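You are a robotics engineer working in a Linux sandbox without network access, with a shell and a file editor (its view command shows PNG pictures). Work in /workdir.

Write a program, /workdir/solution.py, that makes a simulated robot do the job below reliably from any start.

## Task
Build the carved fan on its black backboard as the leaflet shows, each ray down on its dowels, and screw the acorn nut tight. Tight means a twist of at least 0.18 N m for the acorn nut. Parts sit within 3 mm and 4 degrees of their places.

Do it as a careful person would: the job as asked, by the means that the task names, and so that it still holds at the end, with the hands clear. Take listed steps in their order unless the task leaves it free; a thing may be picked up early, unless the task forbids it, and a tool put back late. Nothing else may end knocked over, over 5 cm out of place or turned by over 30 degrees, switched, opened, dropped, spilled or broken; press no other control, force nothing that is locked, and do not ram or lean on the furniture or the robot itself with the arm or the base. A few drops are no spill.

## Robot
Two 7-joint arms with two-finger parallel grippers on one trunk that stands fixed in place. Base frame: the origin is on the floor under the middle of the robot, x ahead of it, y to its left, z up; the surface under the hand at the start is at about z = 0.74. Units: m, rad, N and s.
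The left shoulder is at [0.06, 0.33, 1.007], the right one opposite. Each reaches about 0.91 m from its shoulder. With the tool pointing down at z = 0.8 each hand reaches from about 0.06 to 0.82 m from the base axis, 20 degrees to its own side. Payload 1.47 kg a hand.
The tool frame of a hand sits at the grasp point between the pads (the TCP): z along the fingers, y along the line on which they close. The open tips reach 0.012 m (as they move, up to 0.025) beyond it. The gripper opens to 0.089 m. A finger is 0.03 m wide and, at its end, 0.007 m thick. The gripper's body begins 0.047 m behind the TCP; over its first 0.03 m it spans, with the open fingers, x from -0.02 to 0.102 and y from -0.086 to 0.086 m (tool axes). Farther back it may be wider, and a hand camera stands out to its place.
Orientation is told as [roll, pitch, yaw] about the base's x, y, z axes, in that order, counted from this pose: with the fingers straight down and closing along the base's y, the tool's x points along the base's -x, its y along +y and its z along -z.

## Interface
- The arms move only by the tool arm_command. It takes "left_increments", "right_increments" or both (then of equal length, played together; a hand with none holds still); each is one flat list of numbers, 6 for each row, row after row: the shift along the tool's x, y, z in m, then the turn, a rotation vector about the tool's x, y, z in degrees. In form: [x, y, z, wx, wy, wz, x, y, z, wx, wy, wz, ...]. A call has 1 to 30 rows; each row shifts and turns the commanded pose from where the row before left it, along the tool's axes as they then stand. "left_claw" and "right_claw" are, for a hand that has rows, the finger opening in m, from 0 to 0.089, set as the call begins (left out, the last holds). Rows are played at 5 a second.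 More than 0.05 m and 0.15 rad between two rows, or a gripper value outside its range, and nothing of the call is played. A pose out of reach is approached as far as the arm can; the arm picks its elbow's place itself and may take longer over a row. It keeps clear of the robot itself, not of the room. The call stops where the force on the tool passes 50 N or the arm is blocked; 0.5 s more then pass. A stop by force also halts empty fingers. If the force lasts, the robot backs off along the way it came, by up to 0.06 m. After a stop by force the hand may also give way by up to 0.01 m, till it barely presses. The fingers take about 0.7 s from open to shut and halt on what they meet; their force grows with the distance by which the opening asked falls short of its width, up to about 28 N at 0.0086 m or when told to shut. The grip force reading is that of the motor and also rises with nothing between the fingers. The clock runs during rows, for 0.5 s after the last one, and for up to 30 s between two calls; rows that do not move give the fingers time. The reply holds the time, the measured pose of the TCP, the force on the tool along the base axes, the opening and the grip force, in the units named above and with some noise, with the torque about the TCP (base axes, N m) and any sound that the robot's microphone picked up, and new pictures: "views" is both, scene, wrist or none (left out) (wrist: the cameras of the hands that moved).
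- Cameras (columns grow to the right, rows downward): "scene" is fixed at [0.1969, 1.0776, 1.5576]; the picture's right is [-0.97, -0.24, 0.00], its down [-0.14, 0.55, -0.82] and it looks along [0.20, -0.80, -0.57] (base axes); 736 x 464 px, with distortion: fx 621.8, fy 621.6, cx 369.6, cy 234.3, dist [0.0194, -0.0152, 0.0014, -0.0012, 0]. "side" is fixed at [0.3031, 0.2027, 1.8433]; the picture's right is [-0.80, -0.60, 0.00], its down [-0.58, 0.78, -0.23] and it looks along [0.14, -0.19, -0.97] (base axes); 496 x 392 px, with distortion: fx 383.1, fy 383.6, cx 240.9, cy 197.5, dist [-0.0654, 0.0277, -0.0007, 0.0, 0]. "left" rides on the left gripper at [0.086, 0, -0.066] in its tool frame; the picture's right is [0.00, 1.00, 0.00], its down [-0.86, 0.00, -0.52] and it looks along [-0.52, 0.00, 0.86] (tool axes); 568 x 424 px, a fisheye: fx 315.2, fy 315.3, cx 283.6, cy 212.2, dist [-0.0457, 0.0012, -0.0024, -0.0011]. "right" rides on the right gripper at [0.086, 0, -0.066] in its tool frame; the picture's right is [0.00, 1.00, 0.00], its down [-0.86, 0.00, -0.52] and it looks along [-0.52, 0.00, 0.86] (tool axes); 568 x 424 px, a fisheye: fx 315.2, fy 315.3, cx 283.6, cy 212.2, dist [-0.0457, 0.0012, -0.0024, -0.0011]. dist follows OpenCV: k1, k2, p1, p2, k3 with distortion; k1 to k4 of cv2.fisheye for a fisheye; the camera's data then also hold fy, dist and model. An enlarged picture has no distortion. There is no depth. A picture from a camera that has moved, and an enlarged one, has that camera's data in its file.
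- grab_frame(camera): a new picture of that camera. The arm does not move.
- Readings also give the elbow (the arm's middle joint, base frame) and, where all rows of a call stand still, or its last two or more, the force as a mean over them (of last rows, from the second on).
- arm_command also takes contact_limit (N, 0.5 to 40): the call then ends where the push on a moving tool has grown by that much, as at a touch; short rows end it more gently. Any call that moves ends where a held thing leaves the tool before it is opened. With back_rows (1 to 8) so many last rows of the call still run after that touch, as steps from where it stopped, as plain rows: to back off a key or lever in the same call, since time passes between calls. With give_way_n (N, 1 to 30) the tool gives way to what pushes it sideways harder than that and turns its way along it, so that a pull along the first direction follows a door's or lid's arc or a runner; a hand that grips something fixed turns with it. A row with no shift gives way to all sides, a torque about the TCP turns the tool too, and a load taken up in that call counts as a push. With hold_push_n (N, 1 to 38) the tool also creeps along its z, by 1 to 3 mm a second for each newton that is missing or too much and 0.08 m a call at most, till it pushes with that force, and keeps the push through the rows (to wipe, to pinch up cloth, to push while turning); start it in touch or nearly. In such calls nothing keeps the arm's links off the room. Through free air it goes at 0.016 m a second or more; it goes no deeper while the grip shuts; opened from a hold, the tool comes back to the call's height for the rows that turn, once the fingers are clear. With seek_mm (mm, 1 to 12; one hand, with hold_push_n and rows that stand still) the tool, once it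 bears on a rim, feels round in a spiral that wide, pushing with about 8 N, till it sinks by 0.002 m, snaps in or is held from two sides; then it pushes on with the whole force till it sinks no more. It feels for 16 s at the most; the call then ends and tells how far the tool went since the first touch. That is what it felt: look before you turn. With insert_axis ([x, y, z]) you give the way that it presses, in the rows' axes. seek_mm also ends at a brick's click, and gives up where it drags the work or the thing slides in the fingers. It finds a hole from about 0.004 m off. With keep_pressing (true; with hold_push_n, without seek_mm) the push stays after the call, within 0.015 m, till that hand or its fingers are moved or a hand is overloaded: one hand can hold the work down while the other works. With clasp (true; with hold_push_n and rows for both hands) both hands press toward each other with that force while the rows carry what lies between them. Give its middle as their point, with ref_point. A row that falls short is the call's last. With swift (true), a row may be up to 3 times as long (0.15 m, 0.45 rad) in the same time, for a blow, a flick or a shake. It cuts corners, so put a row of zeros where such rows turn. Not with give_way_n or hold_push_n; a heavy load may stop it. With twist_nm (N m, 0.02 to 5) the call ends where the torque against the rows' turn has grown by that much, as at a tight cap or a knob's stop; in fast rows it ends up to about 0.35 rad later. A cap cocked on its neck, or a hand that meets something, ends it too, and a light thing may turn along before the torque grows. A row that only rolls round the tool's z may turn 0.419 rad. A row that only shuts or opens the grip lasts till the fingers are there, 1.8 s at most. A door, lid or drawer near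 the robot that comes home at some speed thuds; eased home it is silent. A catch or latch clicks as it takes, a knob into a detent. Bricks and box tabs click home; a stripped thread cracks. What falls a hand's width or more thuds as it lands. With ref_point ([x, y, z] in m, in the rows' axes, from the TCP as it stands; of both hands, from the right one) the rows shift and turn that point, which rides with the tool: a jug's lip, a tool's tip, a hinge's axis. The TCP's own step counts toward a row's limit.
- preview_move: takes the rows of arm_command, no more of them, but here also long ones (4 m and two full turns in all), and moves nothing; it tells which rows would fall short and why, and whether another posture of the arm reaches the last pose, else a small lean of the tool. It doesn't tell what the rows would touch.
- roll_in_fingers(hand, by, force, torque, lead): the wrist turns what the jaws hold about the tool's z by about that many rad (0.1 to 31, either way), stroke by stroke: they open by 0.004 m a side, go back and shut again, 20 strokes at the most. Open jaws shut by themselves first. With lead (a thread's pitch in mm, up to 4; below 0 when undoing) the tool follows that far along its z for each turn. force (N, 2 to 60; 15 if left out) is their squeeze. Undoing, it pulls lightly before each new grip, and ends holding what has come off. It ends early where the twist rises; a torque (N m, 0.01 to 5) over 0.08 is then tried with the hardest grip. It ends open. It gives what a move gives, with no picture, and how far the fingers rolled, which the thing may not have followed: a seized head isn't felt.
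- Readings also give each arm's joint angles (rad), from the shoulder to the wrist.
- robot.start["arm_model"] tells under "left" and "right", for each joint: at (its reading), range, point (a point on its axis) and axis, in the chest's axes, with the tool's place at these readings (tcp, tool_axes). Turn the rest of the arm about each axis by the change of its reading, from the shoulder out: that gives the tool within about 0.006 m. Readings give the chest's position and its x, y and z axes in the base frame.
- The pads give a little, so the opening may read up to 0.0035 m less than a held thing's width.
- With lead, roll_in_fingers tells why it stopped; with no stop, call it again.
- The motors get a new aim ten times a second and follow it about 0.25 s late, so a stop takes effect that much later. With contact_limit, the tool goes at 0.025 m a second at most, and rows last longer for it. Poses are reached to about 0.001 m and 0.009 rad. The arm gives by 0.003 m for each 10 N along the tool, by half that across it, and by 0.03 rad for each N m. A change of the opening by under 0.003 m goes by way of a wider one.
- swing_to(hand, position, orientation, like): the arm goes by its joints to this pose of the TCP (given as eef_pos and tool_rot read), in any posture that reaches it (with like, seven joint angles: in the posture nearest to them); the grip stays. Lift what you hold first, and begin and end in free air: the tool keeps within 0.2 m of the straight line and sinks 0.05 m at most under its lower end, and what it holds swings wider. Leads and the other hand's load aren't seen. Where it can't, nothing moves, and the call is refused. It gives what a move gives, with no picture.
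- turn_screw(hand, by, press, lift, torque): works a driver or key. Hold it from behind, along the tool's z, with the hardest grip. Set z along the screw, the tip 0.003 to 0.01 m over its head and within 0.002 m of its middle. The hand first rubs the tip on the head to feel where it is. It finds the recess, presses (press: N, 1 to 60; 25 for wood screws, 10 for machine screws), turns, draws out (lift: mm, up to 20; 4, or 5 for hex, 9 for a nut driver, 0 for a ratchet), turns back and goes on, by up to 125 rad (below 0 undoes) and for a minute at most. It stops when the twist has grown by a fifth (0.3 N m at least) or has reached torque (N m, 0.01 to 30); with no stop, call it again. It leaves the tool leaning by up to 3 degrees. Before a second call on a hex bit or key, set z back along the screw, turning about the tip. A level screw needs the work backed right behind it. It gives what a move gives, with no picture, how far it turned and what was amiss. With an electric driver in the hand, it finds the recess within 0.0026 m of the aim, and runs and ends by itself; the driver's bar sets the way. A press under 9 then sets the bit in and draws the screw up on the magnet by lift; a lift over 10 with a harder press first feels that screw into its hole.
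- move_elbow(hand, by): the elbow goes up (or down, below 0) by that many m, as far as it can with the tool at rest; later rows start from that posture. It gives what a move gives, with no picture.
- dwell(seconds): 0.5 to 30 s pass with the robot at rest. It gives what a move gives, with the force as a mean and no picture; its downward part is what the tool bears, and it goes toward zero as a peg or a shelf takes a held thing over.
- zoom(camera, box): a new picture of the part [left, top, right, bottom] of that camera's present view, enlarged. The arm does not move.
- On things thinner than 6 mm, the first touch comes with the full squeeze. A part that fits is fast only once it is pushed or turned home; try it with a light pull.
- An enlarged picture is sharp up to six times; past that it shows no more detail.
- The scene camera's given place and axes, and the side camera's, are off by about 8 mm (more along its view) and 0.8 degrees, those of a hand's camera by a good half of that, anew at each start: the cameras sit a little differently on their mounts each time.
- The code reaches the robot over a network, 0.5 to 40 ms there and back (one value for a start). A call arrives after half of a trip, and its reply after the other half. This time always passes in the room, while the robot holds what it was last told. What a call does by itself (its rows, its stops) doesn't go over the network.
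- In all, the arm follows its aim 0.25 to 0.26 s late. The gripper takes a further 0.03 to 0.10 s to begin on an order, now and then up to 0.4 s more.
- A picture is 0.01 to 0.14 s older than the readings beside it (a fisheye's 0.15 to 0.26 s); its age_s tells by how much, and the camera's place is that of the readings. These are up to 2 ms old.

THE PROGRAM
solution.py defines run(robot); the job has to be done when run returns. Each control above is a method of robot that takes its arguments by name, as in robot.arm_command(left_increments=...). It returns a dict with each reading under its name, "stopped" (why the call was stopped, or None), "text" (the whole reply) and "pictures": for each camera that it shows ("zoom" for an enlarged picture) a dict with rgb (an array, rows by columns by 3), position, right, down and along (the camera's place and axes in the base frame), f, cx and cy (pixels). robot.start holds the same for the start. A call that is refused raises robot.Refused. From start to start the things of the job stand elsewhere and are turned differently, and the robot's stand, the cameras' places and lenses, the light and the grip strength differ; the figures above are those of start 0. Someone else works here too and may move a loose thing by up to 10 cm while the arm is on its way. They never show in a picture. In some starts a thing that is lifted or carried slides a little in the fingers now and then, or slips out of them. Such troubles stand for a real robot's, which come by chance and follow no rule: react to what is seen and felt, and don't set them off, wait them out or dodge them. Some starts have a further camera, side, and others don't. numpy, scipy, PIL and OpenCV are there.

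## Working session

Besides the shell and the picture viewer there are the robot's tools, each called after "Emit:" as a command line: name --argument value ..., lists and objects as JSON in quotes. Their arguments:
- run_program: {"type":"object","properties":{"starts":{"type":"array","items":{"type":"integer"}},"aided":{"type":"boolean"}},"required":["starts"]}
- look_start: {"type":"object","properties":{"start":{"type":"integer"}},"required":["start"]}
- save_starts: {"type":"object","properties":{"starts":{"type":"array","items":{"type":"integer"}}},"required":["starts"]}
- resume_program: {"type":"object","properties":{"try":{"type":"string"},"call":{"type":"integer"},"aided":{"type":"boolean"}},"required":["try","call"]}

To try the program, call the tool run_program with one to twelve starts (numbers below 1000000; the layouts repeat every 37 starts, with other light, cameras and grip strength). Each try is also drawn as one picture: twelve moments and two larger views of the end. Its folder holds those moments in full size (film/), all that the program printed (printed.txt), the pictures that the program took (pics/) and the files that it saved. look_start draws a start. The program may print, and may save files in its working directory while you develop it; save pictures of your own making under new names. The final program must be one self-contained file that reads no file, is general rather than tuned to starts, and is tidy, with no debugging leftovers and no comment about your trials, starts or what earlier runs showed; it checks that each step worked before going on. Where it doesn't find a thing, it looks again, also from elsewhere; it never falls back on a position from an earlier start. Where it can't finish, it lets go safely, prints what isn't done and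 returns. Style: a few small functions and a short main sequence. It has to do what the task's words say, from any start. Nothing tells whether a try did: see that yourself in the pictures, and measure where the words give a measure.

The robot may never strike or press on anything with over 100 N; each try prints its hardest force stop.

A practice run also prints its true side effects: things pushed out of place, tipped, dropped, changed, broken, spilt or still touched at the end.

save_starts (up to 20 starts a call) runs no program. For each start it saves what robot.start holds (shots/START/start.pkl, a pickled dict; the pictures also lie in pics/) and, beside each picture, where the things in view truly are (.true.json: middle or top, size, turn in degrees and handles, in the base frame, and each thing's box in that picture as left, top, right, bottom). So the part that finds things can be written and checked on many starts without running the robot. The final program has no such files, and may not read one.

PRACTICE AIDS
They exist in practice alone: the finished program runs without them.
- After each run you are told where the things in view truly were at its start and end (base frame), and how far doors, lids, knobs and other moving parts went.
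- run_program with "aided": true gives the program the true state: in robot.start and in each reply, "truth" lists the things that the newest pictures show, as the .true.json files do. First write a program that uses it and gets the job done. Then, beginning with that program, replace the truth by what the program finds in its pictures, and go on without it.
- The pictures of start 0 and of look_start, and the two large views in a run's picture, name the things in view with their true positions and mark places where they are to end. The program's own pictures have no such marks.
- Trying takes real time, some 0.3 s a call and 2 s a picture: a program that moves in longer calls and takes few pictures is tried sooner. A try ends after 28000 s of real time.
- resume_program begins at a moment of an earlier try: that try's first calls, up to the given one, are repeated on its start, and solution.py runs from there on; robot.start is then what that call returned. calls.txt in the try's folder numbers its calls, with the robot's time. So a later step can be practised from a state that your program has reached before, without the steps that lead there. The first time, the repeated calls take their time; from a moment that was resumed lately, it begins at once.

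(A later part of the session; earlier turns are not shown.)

View /workdir/v/a.png

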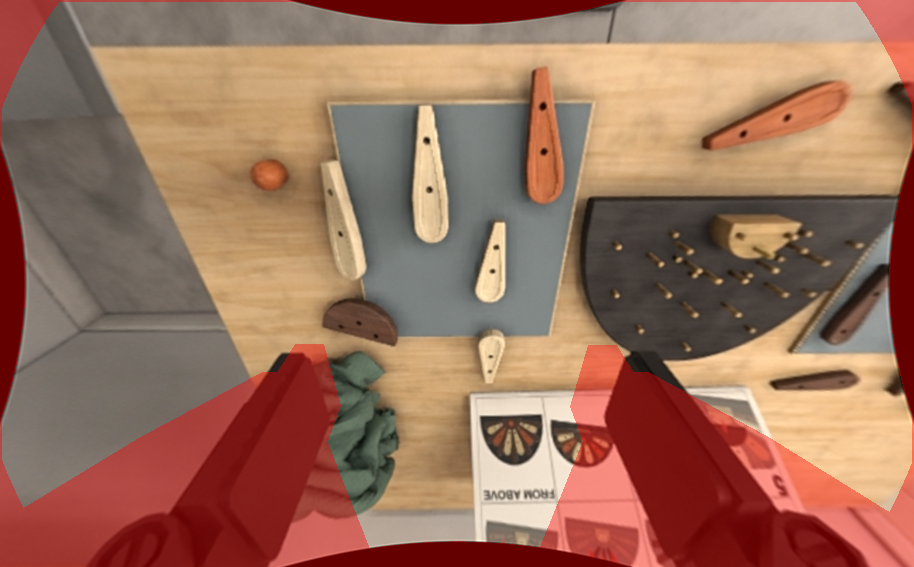

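```bash
cd /workdir; ls; cat env.sh; cat src/a_geometry.py
```

```text
base.py
cal5.pkl
dbg.py
env.sh
g1.py
g2.py
g3.py
g4.py
g5.py
g6.py
pics
runs
shots
solution.py
src
start0
t_board.py
tab.py
tab2.py
v
vis0.py
export OMP_NUM_THREADS=1 OPENBLAS_NUM_THREADS=1 MALLOC_TRIM_THRESHOLD_=1000000000 MALLOC_MMAP_THRESHOLD_=1000000000
"""Build the carved fan: thirteen rays on their dowels, the hub, then the acorn nut.

The hand cameras find everything by fitting the outlines of the known shapes to their pictures.
Poses are 4 x 4 matrices in metres. The frames of the board, the rays and the hub have their
origin at the fan's pivot, z up from the face that they meet on and x along the (middle) ray.
"""
import itertools
from dataclasses import dataclass, field

import cv2
import numpy as np
from scipy.spatial.transform import Rotation

MM = 0.001
DEG = np.pi / 180
TABLE = 0.74


class Trouble(Exception):
    """A step that could not be done."""


# ---------------------------------------------------------------- geometry

def shift(x=0.0, y=0.0, z=0.0):
    pose = np.eye(4)
    pose[:3, 3] = x, y, z
    return pose


def turn(x=0.0, y=0.0, z=0.0):
    pose = np.eye(4)
    pose[:3, :3] = cv2.Rodrigues(np.array([x, y, z], float))[0]
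    return pose


def inverse(pose):
    return np.linalg.inv(pose)


def apply(pose, points):
    return np.asarray(points) @ pose[:3, :3].T + pose[:3, 3]


def rotation_vector(pose):
    return Rotation.from_matrix(pose[:3, :3]).as_rotvec()


def heading(vector):
    return np.arctan2(vector[1], vector[0])


def norm(vectors):
    return np.linalg.norm(vectors, axis=-1)


def lifted(pose, height):
    return shift(z=height) @ pose


def nudged(pose, change, centre):
    """The pose, shifted and turned along its own axes about one of its points."""
    return pose @ shift(*(centre + change[:3])) @ turn(*change[3:6]) @ shift(*-centre)


def ring(radius, z, x=0.0, y=0.0, corners=24):
    angle = np.arange(corners) * 2 * np.pi / corners
    return np.c_[x + radius * np.cos(angle), y + radius * np.sin(angle), np.full(corners, z)]


def slab(outline, bottom, top, bevel):
    """The corners of a convex plate with bevelled edges; outline(inset) gives its plan."""
    layers = [(bevel, bottom), (0, bottom + bevel), (0, top - bevel), (bevel, top)]
    return np.vstack([np.insert(outline(inset), 2, z, axis=1) for inset, z in layers])


def half_round(length, half_width, back):
    def outline(inset):
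        angle = np.linspace(-90, 90, 49) * DEG
        arc = np.c_[(length - inset) * np.cos(angle), (half_width - inset) * np.sin(angle)]
        return np.vstack([arc, [[inset - back, half_width - inset], [inset - back, inset - half_width]]])
    return outline


def petal(end, half_width, slope):
    def outline(inset):
        angle = np.linspace(-90, 90, 17) * DEG
        half, root = half_width - inset, 36 + inset
        arc = np.c_[end - half_width + half * np.cos(angle), half * np.sin(angle)]
        side = np.array([[half_width / slope, half], [root, root * slope - inset]])
        return np.vstack([arc, side, side[::-1] * [1, -1]])
    return outline


def peg(x, y, top, length):
    return np.vstack([ring(1.8, top, x, y), ring(2.9, top - 1.3, x, y), ring(2.9, top - length, x, y)])


# ---------------------------------------------------------------- the kit (sizes in mm)

@dataclass(eq=False)
class Kind:
    name: str
    wood: str
    solid: np.ndarray            # corners of its convex body
    holes: np.ndarray            # middles of the holes' upper rims
    grip: np.ndarray             # where the fingers take it
    width: float                 # between the fingers there
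    level: float = 0.0           # of its underside above the board, once in place

    def __post_init__(self):
        self.solid, self.grip = self.solid * MM, np.array(self.grip) * MM
        self.holes = np.reshape(self.holes, (-1, 3)) * MM
        self.width, self.level = self.width * MM, self.level * MM
        self.centre = (self.solid.min(0) + self.solid.max(0)) / 2
        self.height = self.solid[:, 2].max()


def lower_ray(name, end, grip):
    body = slab(petal(end, 14, 0.1228), 0, 14, 1.2)
    return Kind(name, "walnut", body, [[70, 0, 13.6], [end - 22, 0, 13]], [grip, 0, 0], 28)


def upper_ray(name, wood, end, grip):
    body = slab(petal(end, 17, 0.1484), 0, 14, 1.2)
    return Kind(name, wood, body, [[64, 0, 13.6], [end / 2 + 26, 0, 13]], [grip, 0, 0], 34, 14)


SHORTEST, SHORT = lower_ray("shortest walnut ray", 150, 122), lower_ray("short walnut ray", 164, 125)
LONG, LONGEST = lower_ray("long walnut ray", 178, 130), lower_ray("longest walnut ray", 192, 130)
SHORT_LIME, LONG_LIME = upper_ray("short lime ray", "lime", 136, 115), upper_ray("long lime ray", "lime", 164, 123)
CHERRY = upper_ray("middle cherry ray", "cherry", 150, 121)
HUB = Kind("hub", "walnut", slab(half_round(48.7, 48.7, 5), 0, 13, 1.2),
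           [[6, -23, 13], [6, 23, 13], [20, 0, 13]], [21.85, 0, 0], 53.7, 28)
NUT_PROFILE = [(12.8, 0), (13.8, 11), (13.8, 17.5), (12.3, 22), (8.4, 27.3), (1.5, 32.5)]
NUT = Kind("acorn nut", "cherry", np.vstack([ring(*level) for level in NUT_PROFILE]), [], [0, 0, 0], 27.6, 41)
PLATES = [SHORTEST, SHORT, LONG, LONGEST, SHORT_LIME, CHERRY, LONG_LIME, HUB]
HOLE_RADIUS = 3.4 * MM
STUD, STUD_TOP = 20 * MM, 49.3 * MM
BOARD_THICKNESS = 18 * MM
BOARD_PLATE = slab(half_round(203, 158, 20), -18, 0, 1.5) * MM
BOARD_CENTRE = np.array([80, 0, 0]) * MM
BOSS = slab(half_round(32, 32, 5), 0, 28, 0.8) * MM


@dataclass(eq=False)
class Slot:
    kind: Kind
    angle: float = 0.0
    filled: bool = False

    def __post_init__(self):
        self.pose = turn(z=self.angle * DEG) @ shift(STUD * (self.kind is NUT), 0, self.kind.level)

    def pegs(self):
        """The dowels that stand in this place, as convex bodies in the board's frame."""
        tops = (10.2, 10.2, 21.3) if self.kind is HUB else (10.2, 12.7)
        return [apply(self.pose, peg(*hole[:2] / MM, top, 7) * MM) for hole, top in zip(self.kind.holes, tops)]


def leaflet():
    """The places to fill, step by step."""
    def mirrored(*pairs):
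        return [Slot(kind, side * angle) for kind, angle in pairs for side in (1, -1)]
    return [mirrored((SHORTEST, 78), (SHORT, 52)),
            mirrored((LONG, 26)) + [Slot(LONGEST)],
            mirrored((SHORT_LIME, 65), (CHERRY, 39), (LONG_LIME, 13)),
            [Slot(HUB)],
            [Slot(NUT)]]
```

```bash
cd /workdir; cat src/b_vision.py; cat src/c_arm.py; cat dbg.py
```

```text
# ---------------------------------------------------------------- pictures

def tip_depth(opening):
    """How far the fingertips reach beyond the tool point."""
    return np.interp(opening, [0.03, 0.045, 0.055, 0.07, 0.089], [0.025, 0.024, 0.022, 0.0187, 0.0125])


def finger_bodies(opening):
    """Convex bodies round the fingers and their links, in the tool's frame."""
    half, tip = opening / 2, tip_depth(opening)
    pad = itertools.product((-0.0155, 0.0155), (half - 0.0003, half + 0.009), (tip + 0.0005, tip - 0.04))
    link = [*itertools.product((-0.016, 0.016), (half + 0.002, half + 0.013), [tip - 0.012]),
            *itertools.product((-0.021, 0.021), (half + 0.002, half + 0.026), [tip - 0.036]),
            *itertools.product((-0.021, 0.021), (0.012, half + 0.042), [-0.047])]
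    return [np.array(body) * [1, side, 1] for body in (list(pad), link) for side in (1, -1)]


class View:
    """A picture of a hand camera, free of distortion."""

    def __init__(self, picture, arm):
        self.arm, self.opening = arm, arm.opening
        self.rgb, self.f = picture["rgb"], picture["f"]
        self.centre = np.array([picture["cx"], picture["cy"] - 0.4])
        self.stated = camera_pose(picture)
        self.tool = self.stated @ inverse(arm.stated_mount)
        self.blind = np.zeros(self.rgb.shape[:2], np.uint8)
        if "dist" in picture:
            self.straighten(picture)
        self.rgb = self.rgb.astype(np.float32)
        for body in finger_bodies(self.opening):
            self.paint(self.blind, apply(inverse(arm.mount), body), 1)
        self.blind[:2], self.blind[-2:], self.blind[:, :2], self.blind[:, -2:] = 1, 1, 1, 1

    def straighten(self, picture):
        lens = np.array([[self.f, 0, picture["cx"]], [0, picture["fy"], picture["cy"]], [0, 0, 1]])
        size = int(2.9 * self.f), int(1.8 * self.f)
        self.centre = np.array(size) / 2
        maps = cv2.fisheye.initUndistortRectifyMap(lens, np.array(picture["dist"]), np.eye(3), self.matrix(),
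                                                   size, cv2.CV_32FC1)
        self.blind = cv2.remap(self.blind, *maps, cv2.INTER_NEAREST, borderValue=1)
        self.blind[np.hypot(maps[0] - picture["cx"], maps[1] - picture["cy"]) > 0.95 * self.f] = 1
        self.rgb = cv2.remap(self.rgb, *maps, cv2.INTER_CUBIC)

    @property
    def pose(self):
        return self.tool @ self.arm.mount

    def matrix(self):
        return np.array([[self.f, 0, self.centre[0]], [0, self.f, self.centre[1]], [0, 0, 1]])

    def pixels(self, seen):
        """Pixels of points that are given in the camera's frame."""
        return seen[..., :2] / np.maximum(seen[..., 2:], 0.01) * self.f + self.centre

    def paint(self, canvas, seen, value):
        hull = cv2.convexHull(np.round(self.pixels(seen)).astype(np.int32))
        cv2.fillConvexPoly(canvas, hull, float(value))

    def plan(self, corner, size, pixel, z):
        """The picture laid onto a level plane: its colours, and where they can be trusted."""
        grid = np.array([[pixel, 0, corner[0]], [0, pixel, corner[1]], [0, 0, z], [0, 0, 1]])
        warp = self.matrix() @ inverse(self.pose)[:3] @ grid
        rgb = cv2.warpPerspective(self.rgb, warp, size, flags=cv2.WARP_INVERSE_MAP | cv2.INTER_LINEAR)
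        blind = cv2.warpPerspective(self.blind, warp, size, flags=cv2.WARP_INVERSE_MAP | cv2.INTER_NEAREST,
                                    borderValue=1)
        columns, rows = np.meshgrid(np.arange(size[0]), np.arange(size[1]))
        ahead = warp[2, 0] * columns + warp[2, 1] * rows + warp[2, 2] > 0.02
        return rgb, (blind == 0) & ahead


def camera_pose(picture):
    pose = shift(*picture["position"])
    pose[:3, :3] = Rotation.from_matrix(np.c_[picture["right"], picture["down"], picture["along"]]).as_matrix()
    return pose


def sample(image, pixels, outside=0):
    """The image's values at a table of pixels."""
    pixels = np.atleast_3d(pixels).astype(np.float32)
    mode = cv2.INTER_LINEAR if image.ndim == 3 else cv2.INTER_NEAREST
    return cv2.remap(image, pixels[..., 0], pixels[..., 1], mode, borderValue=outside)


# ---------------------------------------------------------------- fitting outlines to pictures

@dataclass
class Edge:
    """A closed outline of a model: that of a convex body, or the rim of a hole."""
    corners: np.ndarray
    contrast: int = 0            # 1: lighter inside, -1: darker inside, 0: either
    weight: float = 1.0
    spacing: float = 2 * MM      # of the places where it is sought
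    span: float = 1.0            # how far from its place it may be sought
    hole: bool = False
    cover: float = 0.0           # it is hidden by bodies that stand higher than this


@dataclass
class Fit:
    change: np.ndarray
    outline: float               # share of the visible outlines that the pictures bear out
    holes: float                 # the same for the holes' rims
    count: int                   # places where an edge was found
    pose: np.ndarray = None

    @property
    def good(self):
        return self.outline > 0.5 and self.holes > 0.5 and self.count > 25


def part_edges(kind, pose=np.eye(4), weight=1.0):
    top = apply(pose, kind.solid)[:, 2].max()
    rims = [Edge(apply(pose, ring(HOLE_RADIUS, z, x, y)), -1, weight, 0.9 * MM, 4 * MM, True, top)
            for x, y, z in kind.holes]
    spacing = (1 if kind is NUT else 2) * MM
    return [Edge(apply(pose, kind.solid), 0, weight, spacing, cover=top)] + rims


def board_edges(slots):
    """The board's outline, the dowels that are still bare and the parts that are on it."""
    edges = [Edge(BOARD_PLATE, -1, 0.5, 5 * MM), Edge(BOSS, 1, 0.6, span=3 * MM, cover=BOSS[:, 2].max())]
    for slot in slots:
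        if slot.filled:
            edges += [edge for edge in part_edges(slot.kind, slot.pose, 0.4) if slot.kind is not NUT]
        else:
            on_boss = slot.kind is HUB
            edges += [Edge(body, 1 - on_boss, 1 - 0.6 * on_boss, 1.2 * MM, 3 * MM, cover=body[:, 2].max())
                      for body in slot.pegs()]
    return edges


def outline_points(edge, view, to_camera):
    """Model points along an edge's silhouette, and the silhouette's outward normals in the picture."""
    seen = apply(to_camera, edge.corners)
    pixels = view.pixels(seen)
    hull = cv2.convexHull(pixels.astype(np.float32), returnPoints=False).ravel()
    hull = np.r_[hull, hull[0]]
    sides = np.diff(pixels[hull], axis=0)
    lengths = norm(sides) + 1e-9
    ends = np.r_[0, np.cumsum(lengths)]
    step = max(1.5, edge.spacing * view.f / norm(seen.mean(0)), ends[-1] / 400)
    along = np.arange(step / 2, ends[-1], step)
    side = np.searchsorted(ends, along) - 1
    share = (along - ends[side]) / lengths[side]
    near, far = seen[hull[side], 2], seen[hull[side + 1], 2]
    share = (share * near / (share * near + (1 - share) * far))[:, None]
    points = edge.corners[hull[side]] * (1 - share) + edge.corners[hull[side + 1]] * share
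    return points, np.c_[sides[side, 1], -sides[side, 0]] / lengths[side, None]


def visible_points(edges, view, to_camera, span, hidden_by):
    """One row for each place where an edge should show: point, normal, contrast, weight, hole."""
    heights = np.where(view.blind, np.float32(9), np.float32(-9))
    for edge in sorted((edge for edge in edges if not edge.hole), key=lambda edge: edge.cover):
        view.paint(heights, apply(to_camera, edge.corners), edge.cover)
    for body in hidden_by:
        view.paint(heights, apply(inverse(view.pose), body), 9)
    heights = cv2.dilate(np.where(view.blind, np.float32(9), heights), np.ones((5, 5)))
    rows = []
    for edge in edges:
        if edge.span >= span:
            points, normals = outline_points(edge, view, to_camera)
            marks = np.tile([edge.contrast, edge.weight, edge.hole, edge.cover], (len(points), 1))
            rows.append(np.c_[points, normals, marks])
    rows = np.vstack(rows)
    seen = apply(to_camera, rows[:, :3])
    shown = sample(heights, view.pixels(seen)[None], 9)[0] <= rows[:, 8] + MM
    return rows[shown & (seen[:, 2] > 0.03), :8]


def nearest_edges(view, pixels, normals, contrast, spans):
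    """How far along each normal the best edge lies (in pixels), and whether there is one."""
    reach = np.ceil(spans.max()) + 2
    offsets = np.arange(-reach, reach + 0.1, 0.5)
    lines = pixels[:, None] + offsets[:, None] * normals[:, None]
    aside = normals[:, None, ::-1] * [0.7, -0.7]
    colours = (sample(view.rgb, lines + aside) + sample(view.rgb, lines - aside)) / 2
    slope, offsets = colours[:, 2:] - colours[:, :-2], offsets[1:-1]
    strength = norm(slope) / np.sqrt(3)
    strength[contrast[:, None] * slope.sum(2) > 0] = 0
    strength[sample(view.blind, lines[:, 1:-1], 1) > 0] = 0
    relative = strength / np.sqrt(colours[:, 1:-1].mean(2) + 10)
    peak = (strength >= np.roll(strength, 1, 1)) & (strength >= np.roll(strength, -1, 1))
    distance = abs(offsets) / spans[:, None]
    merit = np.sqrt(relative) * np.exp(-0.7 * distance ** 2) * peak * (distance <= 1) * (relative > 0.3)
    best, each = merit.argmax(1), np.arange(len(pixels))
    crest = np.clip(strength - 0.6 * strength[each, best, None], 0, None)
    crest *= abs(offsets - offsets[best, None]) < 1.6
    return crest @ offsets / (crest.sum(1) + 1e-9), merit[each, best] > 0


def match_edges(edges, view, to_camera, span, hidden_by):
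    """The visible model points, each with its edge in the picture and the size of a pixel there."""
    rows = visible_points(edges, view, to_camera, span, hidden_by)
    if len(rows) == 0:
        return rows, np.zeros((0, 2)), np.zeros(0), np.zeros(0, bool)
    seen = apply(to_camera, rows[:, :3])
    pixels, pixel = view.pixels(seen), seen[:, 2] / view.f
    offsets, found = nearest_edges(view, pixels, rows[:, 3:5], rows[:, 5], np.maximum(span / pixel, 1.6))
    return rows, pixels + offsets[:, None] * rows[:, 3:5], pixel, found


def fit_edges(edges, views, to_camera, spread, spans, hidden_by=()):
    """The change that lays a model best on the pictures' edges.

    to_camera(change, view) places the model, spread is the likely size of each entry of the
    change and spans (mm) are the ever smaller distances over which edges are sought.
    """
    change, spread = np.zeros(len(spread)), np.asarray(spread, float)
    for span in np.array(spans) * MM:
        matches = [match_edges(edges, view, to_camera(change, view), span, hidden_by) for view in views]
        rows, _, pixel, found = (np.concatenate(column) for column in zip(*matches))

        def misses(trial):
            return np.concatenate([((view.pixels(apply(to_camera(trial, view), row[:, :3])) - goal)
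                                    * row[:, 3:5]).sum(1) * size
                                   for view, (row, goal, size, _) in zip(views, matches)])

        noise = np.maximum(span / 4, 0.4 * pixel)
        slopes = np.array([misses(change + 1e-5 * axis) for axis in np.eye(len(change))])
        slopes = (slopes - misses(change)).T / 1e-5 * spread
        for _ in range(4):
            miss = misses(change)
            weights = found * rows[:, 6] / (noise ** 2 + miss ** 2) / 6
            normal = slopes.T @ (slopes * weights[:, None]) + np.eye(len(change))
            change = change - spread * np.linalg.solve(normal, slopes.T @ (weights * miss) + change / spread)
    hit, hole = found & (abs(misses(change)) < np.maximum(0.5 * MM, pixel)), rows[:, 7] > 0
    shares = [hit[chosen].mean() if chosen.sum() > 8 else default for chosen, default in ((~hole, 0), (hole, 1))]
    return Fit(change, *shares, int(hit.sum()))


def fit_pose(edges, views, pose, centre, spread, spans, hidden_by=()):
    """A model's pose in the room, refined from a guess; spread holds three mm and three degrees."""
    def to_camera(change, view):
        return inverse(view.pose) @ nudged(pose, change, centre)
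    fit = fit_edges(edges, views, to_camera, np.multiply(spread, [MM] * 3 + [DEG] * 3), spans, hidden_by)
    fit.pose = nudged(pose, fit.change, centre)
    return fit


def find_board(views):
    """The rough pose of the dark half-round that shows best in any of the pictures."""
    pixel, half, best = 4 * MM, 36, (0.0, None)
    rim = half_round(0.203, 0.158, 0.02)
    for view in views:
        corner = view.pose[:2, 3] - 0.6
        rgb, seen = view.plan(corner, (300, 300), pixel, TABLE + BOARD_THICKNESS)
        if not seen.any():
            continue
        light = np.log(rgb.mean(2) + 10)
        dark = np.clip((np.percentile(light[seen], 80) - light - 0.65) / 0.3, -1, 1) * seen
        for angle in np.arange(0, 360, 5) * DEG:
            pose = turn(z=angle) @ shift(*-BOARD_CENTRE)
            pattern = np.zeros((2 * half + 21, 2 * half + 21), np.float32)
            for inset, value in ((-0.014, -1), (-0.002, 0), (0.002, 1), (0.012, 0.15)):
                corners = apply(pose, np.insert(rim(inset), 2, 0, axis=1))[:, :2] / pixel + half + 10
                cv2.fillConvexPoly(pattern, np.round(corners).astype(np.int32), value)
            score = cv2.filter2D(dark.astype(np.float32), -1, pattern / abs(pattern).sum(),
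                                 borderType=cv2.BORDER_CONSTANT)
            _, peak, _, place = cv2.minMaxLoc(score)
            if peak > best[0]:
                best = peak, shift(*(corner + np.array(place) * pixel), TABLE + BOARD_THICKNESS) @ pose
    return best


# ---------------------------------------------------------------- the arms

FINGERS_DOWN = turn(y=np.pi)
WRIST_REACH = 0.636              # from the shoulder to the wrist, with the elbow still a little bent
CARRY_HEIGHT = TABLE + 0.11
OPEN = 0.089


class Arm:
    """One arm with its gripper and camera. It keeps track of the pose that it was last told."""

    def __init__(self, robot, side):
        self.robot, self.side, self.reading = robot, side, robot.start
        self.outward = 1 if side == "left" else -1
        chest = np.eye(4)
        chest[:3, :3], chest[:3, 3] = np.transpose(robot.start["chest axes"]), robot.start["chest position"]
        self.shoulder = apply(chest, robot.start["arm_model"][side]["point"][1])
        self.aim = self.pose
        self.lens = robot.start["pictures"][side]
        self.mount = self.stated_mount = inverse(self.pose) @ camera_pose(self.lens)

    @property
    def pose(self):
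        pose = shift(*self.reading[f"{self.side}_eef_pos"])
        pose[:3, :3] = Rotation.from_euler("xyz", self.reading[f"{self.side}_tool_rot"]).as_matrix()
        return pose @ FINGERS_DOWN

    @property
    def opening(self):
        return self.reading[f"{self.side}_width"]

    def posed(self, point, lean, swivel):
        """A tool pose. It leans (outward, leftward) and swivels as seen from the shoulder;
        at a swivel of pi the camera is on the far side, at 0 the last joint meets its stop."""
        bearing = turn(z=heading(point - self.shoulder))
        return shift(*point) @ bearing @ turn(lean[1], -lean[0], 0) @ turn(z=swivel) @ FINGERS_DOWN

    def stance(self, pose):
        """The lean and the swivel of a tool pose."""
        local = turn(z=-heading(pose[:3, 3] - self.shoulder)) @ pose
        lean = local[:2, 2] / np.sinc(np.arccos(np.clip(-local[2, 2], -1, 1)) / np.pi)
        upright = turn(-lean[1], lean[0], 0) @ local
        return lean, heading(-upright[:2, 0]) % (2 * np.pi)

    def stretch(self, pose):
        """The distance from the shoulder to the wrist at a tool pose."""
        flange = pose[:3, 3] - 0.247 * pose[:3, 2] - self.shoulder
        along = flange @ pose[:3, 2]
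        return np.hypot(along, np.sqrt(max(flange @ flange - along ** 2, 0)) - 0.076)

    def strain(self, pose):
        """A cost that grows toward the limits of the arm and is infinite beyond them."""
        stretch = self.stretch(pose)
        if stretch > WRIST_REACH or norm(pose[:2, 3] - self.shoulder[:2]) < 0.22:
            return np.inf
        twist = abs(self.stance(pose)[1] - np.pi) / DEG
        if twist > 140:
            return np.inf
        return max(stretch - 0.615, 0) * 40 + max(twist - 100, 0) / 40

    def play(self, path, opening=None, **options):
        """Run through tool poses, one a row. Tells why the call stopped, if it did."""
        for first in range(0, len(path), 30):
            poses = [self.aim] + path[first:first + 30]
            steps = [inverse(a) @ b for a, b in zip(poses, poses[1:])]
            rows = np.concatenate([np.r_[step[:3, 3], rotation_vector(step) / DEG] for step in steps])
            options[f"{self.side}_increments"] = rows.tolist()
            if opening is not None:
                options[f"{self.side}_claw"] = float(opening)
            self.reading = self.robot.arm_command(**options)
            self.aim = poses[-1]
            if self.reading["stopped"]:
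                self.resume(poses)
                return self.reading["stopped"]
        return None

    def resume(self, poses):
        """After a stop the commanded pose lies on the rows' line, as far as the tool got."""
        here = self.pose
        line = [between(a, b, share) for a, b in zip(poses, poses[1:]) for share in np.linspace(0, 1, 11)]
        nearest = min(line, key=lambda pose: gap(pose, here))
        self.aim = nearest if gap(nearest, here) < 3 * MM else here

    def glide(self, goal, step=0.02, ease=True, **options):
        """Go straight to a pose, by so many metres a row."""
        rows = max(norm(goal[:3, 3] - self.aim[:3, 3]) / step, norm(rotation_vector(inverse(self.aim) @ goal)) / 0.1)
        return self.play([between(self.aim, goal, share) for share in shares(rows, ease)], **options)

    def rise(self, height=CARRY_HEIGHT, **options):
        if self.aim[2, 3] < height - 2 * MM:
            return self.glide(lifted(self.aim, height - self.aim[2, 3]), ease=False, **options)
        return None

    def travel(self, goal, **options):
        """Go through free air, turning the hand the way round that its last joint allows."""
        lean, swivel = self.stance(self.aim)
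        joint = np.pi + self.outward * self.reading[f"{self.side}_joint angles"][6]
        swivel += 2 * np.pi * np.round((joint - swivel) / (2 * np.pi))
        first, last = np.r_[self.aim[:3, 3], lean, swivel], np.r_[goal[:3, 3], *self.stance(goal)]

        def at(share):
            state = first + share * (last - first)
            return self.posed(state[:3], state[3:5], state[5])

        probes = [at(share) for share in np.linspace(0, 1, 21)]
        rows = 20 * max(norm(rotation_vector(inverse(a) @ b)) for a, b in zip(probes, probes[1:])) / 0.14
        rows = max(rows, norm(last[:3] - first[:3]) / 0.045)
        return self.play([at(share) for share in shares(rows, True)], **options)

    def squeeze(self, opening):
        return self.play([self.aim], opening)

    def look(self):
        return View(self.robot.grab_frame(camera=self.side)["pictures"][self.side], self)

    def zoom(self, points):
        """An enlarged picture round some points of the room."""
        seen = apply(inverse(self.pose @ self.mount), points)
        off_axis = np.arctan2(norm(seen[:, :2]), seen[:, 2])
        pixels = seen[:, :2] * (self.lens["f"] * off_axis / (norm(seen[:, :2]) + 1e-9))[:, None]
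        limit = np.array(self.lens["rgb"].shape[1::-1]) * [0.36, 0.45]
        low, high = np.clip(pixels.min(0) - 12, -limit, limit - 60), np.clip(pixels.max(0) + 12, 60 - limit, limit)
        box = np.r_[low, high] + [self.lens["cx"], self.lens["cy"]] * 2
        return View(self.robot.zoom(camera=self.side, box=box.round().tolist())["pictures"]["zoom"], self)

    def viewpoint(self, target, distance, swivel=np.pi, slant=0.0):
        """The easiest tool pose from which the camera sees a point clear of the fingers,
        at about this swivel and this slant from straight above; None if there is none."""
        sight = self.mount[:3, :3] @ [0, -np.sin(12 * DEG), np.cos(12 * DEG)]
        options = []
        for change, outward, aside in itertools.product((0, -30, 30, -60, 60), range(-20, 51, 10), (-15, 0, 15)):
            pose = self.posed(target, np.array([outward, aside]) * DEG, swivel + change * DEG)
            pose = pose @ shift(*-(self.mount[:3, 3] + distance * sight))
            seen_at = np.arccos(-pose[2, :3] @ sight)
            if pose[2, 3] > CARRY_HEIGHT - 0.01:
                cost = abs(seen_at - slant) / DEG / 10 + abs(change) / 30 + np.hypot(outward, aside) / 60
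                options.append((cost + self.strain(pose), pose))
        cost, pose = min(options, key=lambda option: option[0], default=(np.inf, None))
        return pose if cost < np.inf else None

    def park(self):
        """Wait on the arm's own side, well above the work."""
        point = self.shoulder + [0.31, 0.13 * self.outward, 0.0]
        if norm(self.aim[:3, 3] - point) > 0.02:
            self.rise()
            self.travel(self.posed(point, (0, 0), np.clip(self.stance(self.aim)[1], 120 * DEG, 240 * DEG)))


def shares(rows, ease):
    """How much of a way is done after each row; eased, the last rows grow short."""
    rows = max(1, int(np.ceil(rows)))
    return [row / rows for row in range(1, rows)] + [1 - rest / rows for rest in (0.4, 0.1) if ease] + [1.0]


def between(first, last, share):
    pose = first @ turn(*rotation_vector(inverse(first) @ last) * share)
    pose[:3, 3] += (last[:3, 3] - first[:3, 3]) * share
    return pose


def gap(first, last):
    """How far two poses are apart; a turn counts as the way that it makes at 5 cm."""
    return norm(first[:3, 3] - last[:3, 3]) + 0.05 * norm(rotation_vector(inverse(first) @ last))




# ---- development wrapper
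import pickle as _pickle, time as _time, traceback as _tb
class _Rec:
    def __init__(s, robot):
        s._r=robot; s.start=robot.start; s.Refused=robot.Refused; s.calls=[('start',{},s._slim(robot.start))]
    def _slim(s,r):
        d=dict(r)
        if d.get('pictures'):
            d['pictures']={c:dict(p,rgb=cv2.imencode('.png',p['rgb'])[1]) if c not in('scene','side') else {k:v for k,v in p.items() if k!='rgb'} for c,p in d['pictures'].items()}
        return d
    def __getattr__(s,n):
        def f(**k):
            try: r=getattr(s._r,n)(**k)
            except s.Refused as e:
                print('   REFUSED',n,e); s.calls.append((n,k,{'refused':str(e)})); raise
            s.calls.append((n,k,s._slim(r)))
            if n not in('zoom','grab_frame','arm_command'): print('   #%d'%(len(s.calls)-1),n,k,r['text'][:0],r.get('stopped'),{a:b for a,b in r.items() if not a.startswith(('left','right','chest','text','pictures','truth','stopped'))})
            elif r.get('stopped') and 'by as much as was asked' not in r['stopped']: print('   #%d stop'%(len(s.calls)-1),r['stopped'])
            for a in r:
                if 'sound' in a or 'heard' in a: print('   #%d'%(len(s.calls)-1),a,r[a])
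            return r
        return f
_run=run
def run(robot):
    global REC
    REC=_Rec(robot); t0=_time.time(); c0=_time.process_time()
    try: _run(REC)
    except Exception: _tb.print_exc(); print(_tb.format_exc())
    finally:
        _pickle.dump(REC.calls,open('calls.pkl','wb')); print('real %.0f cpu %.0f'%(_time.time()-t0,_time.process_time()-c0))
```

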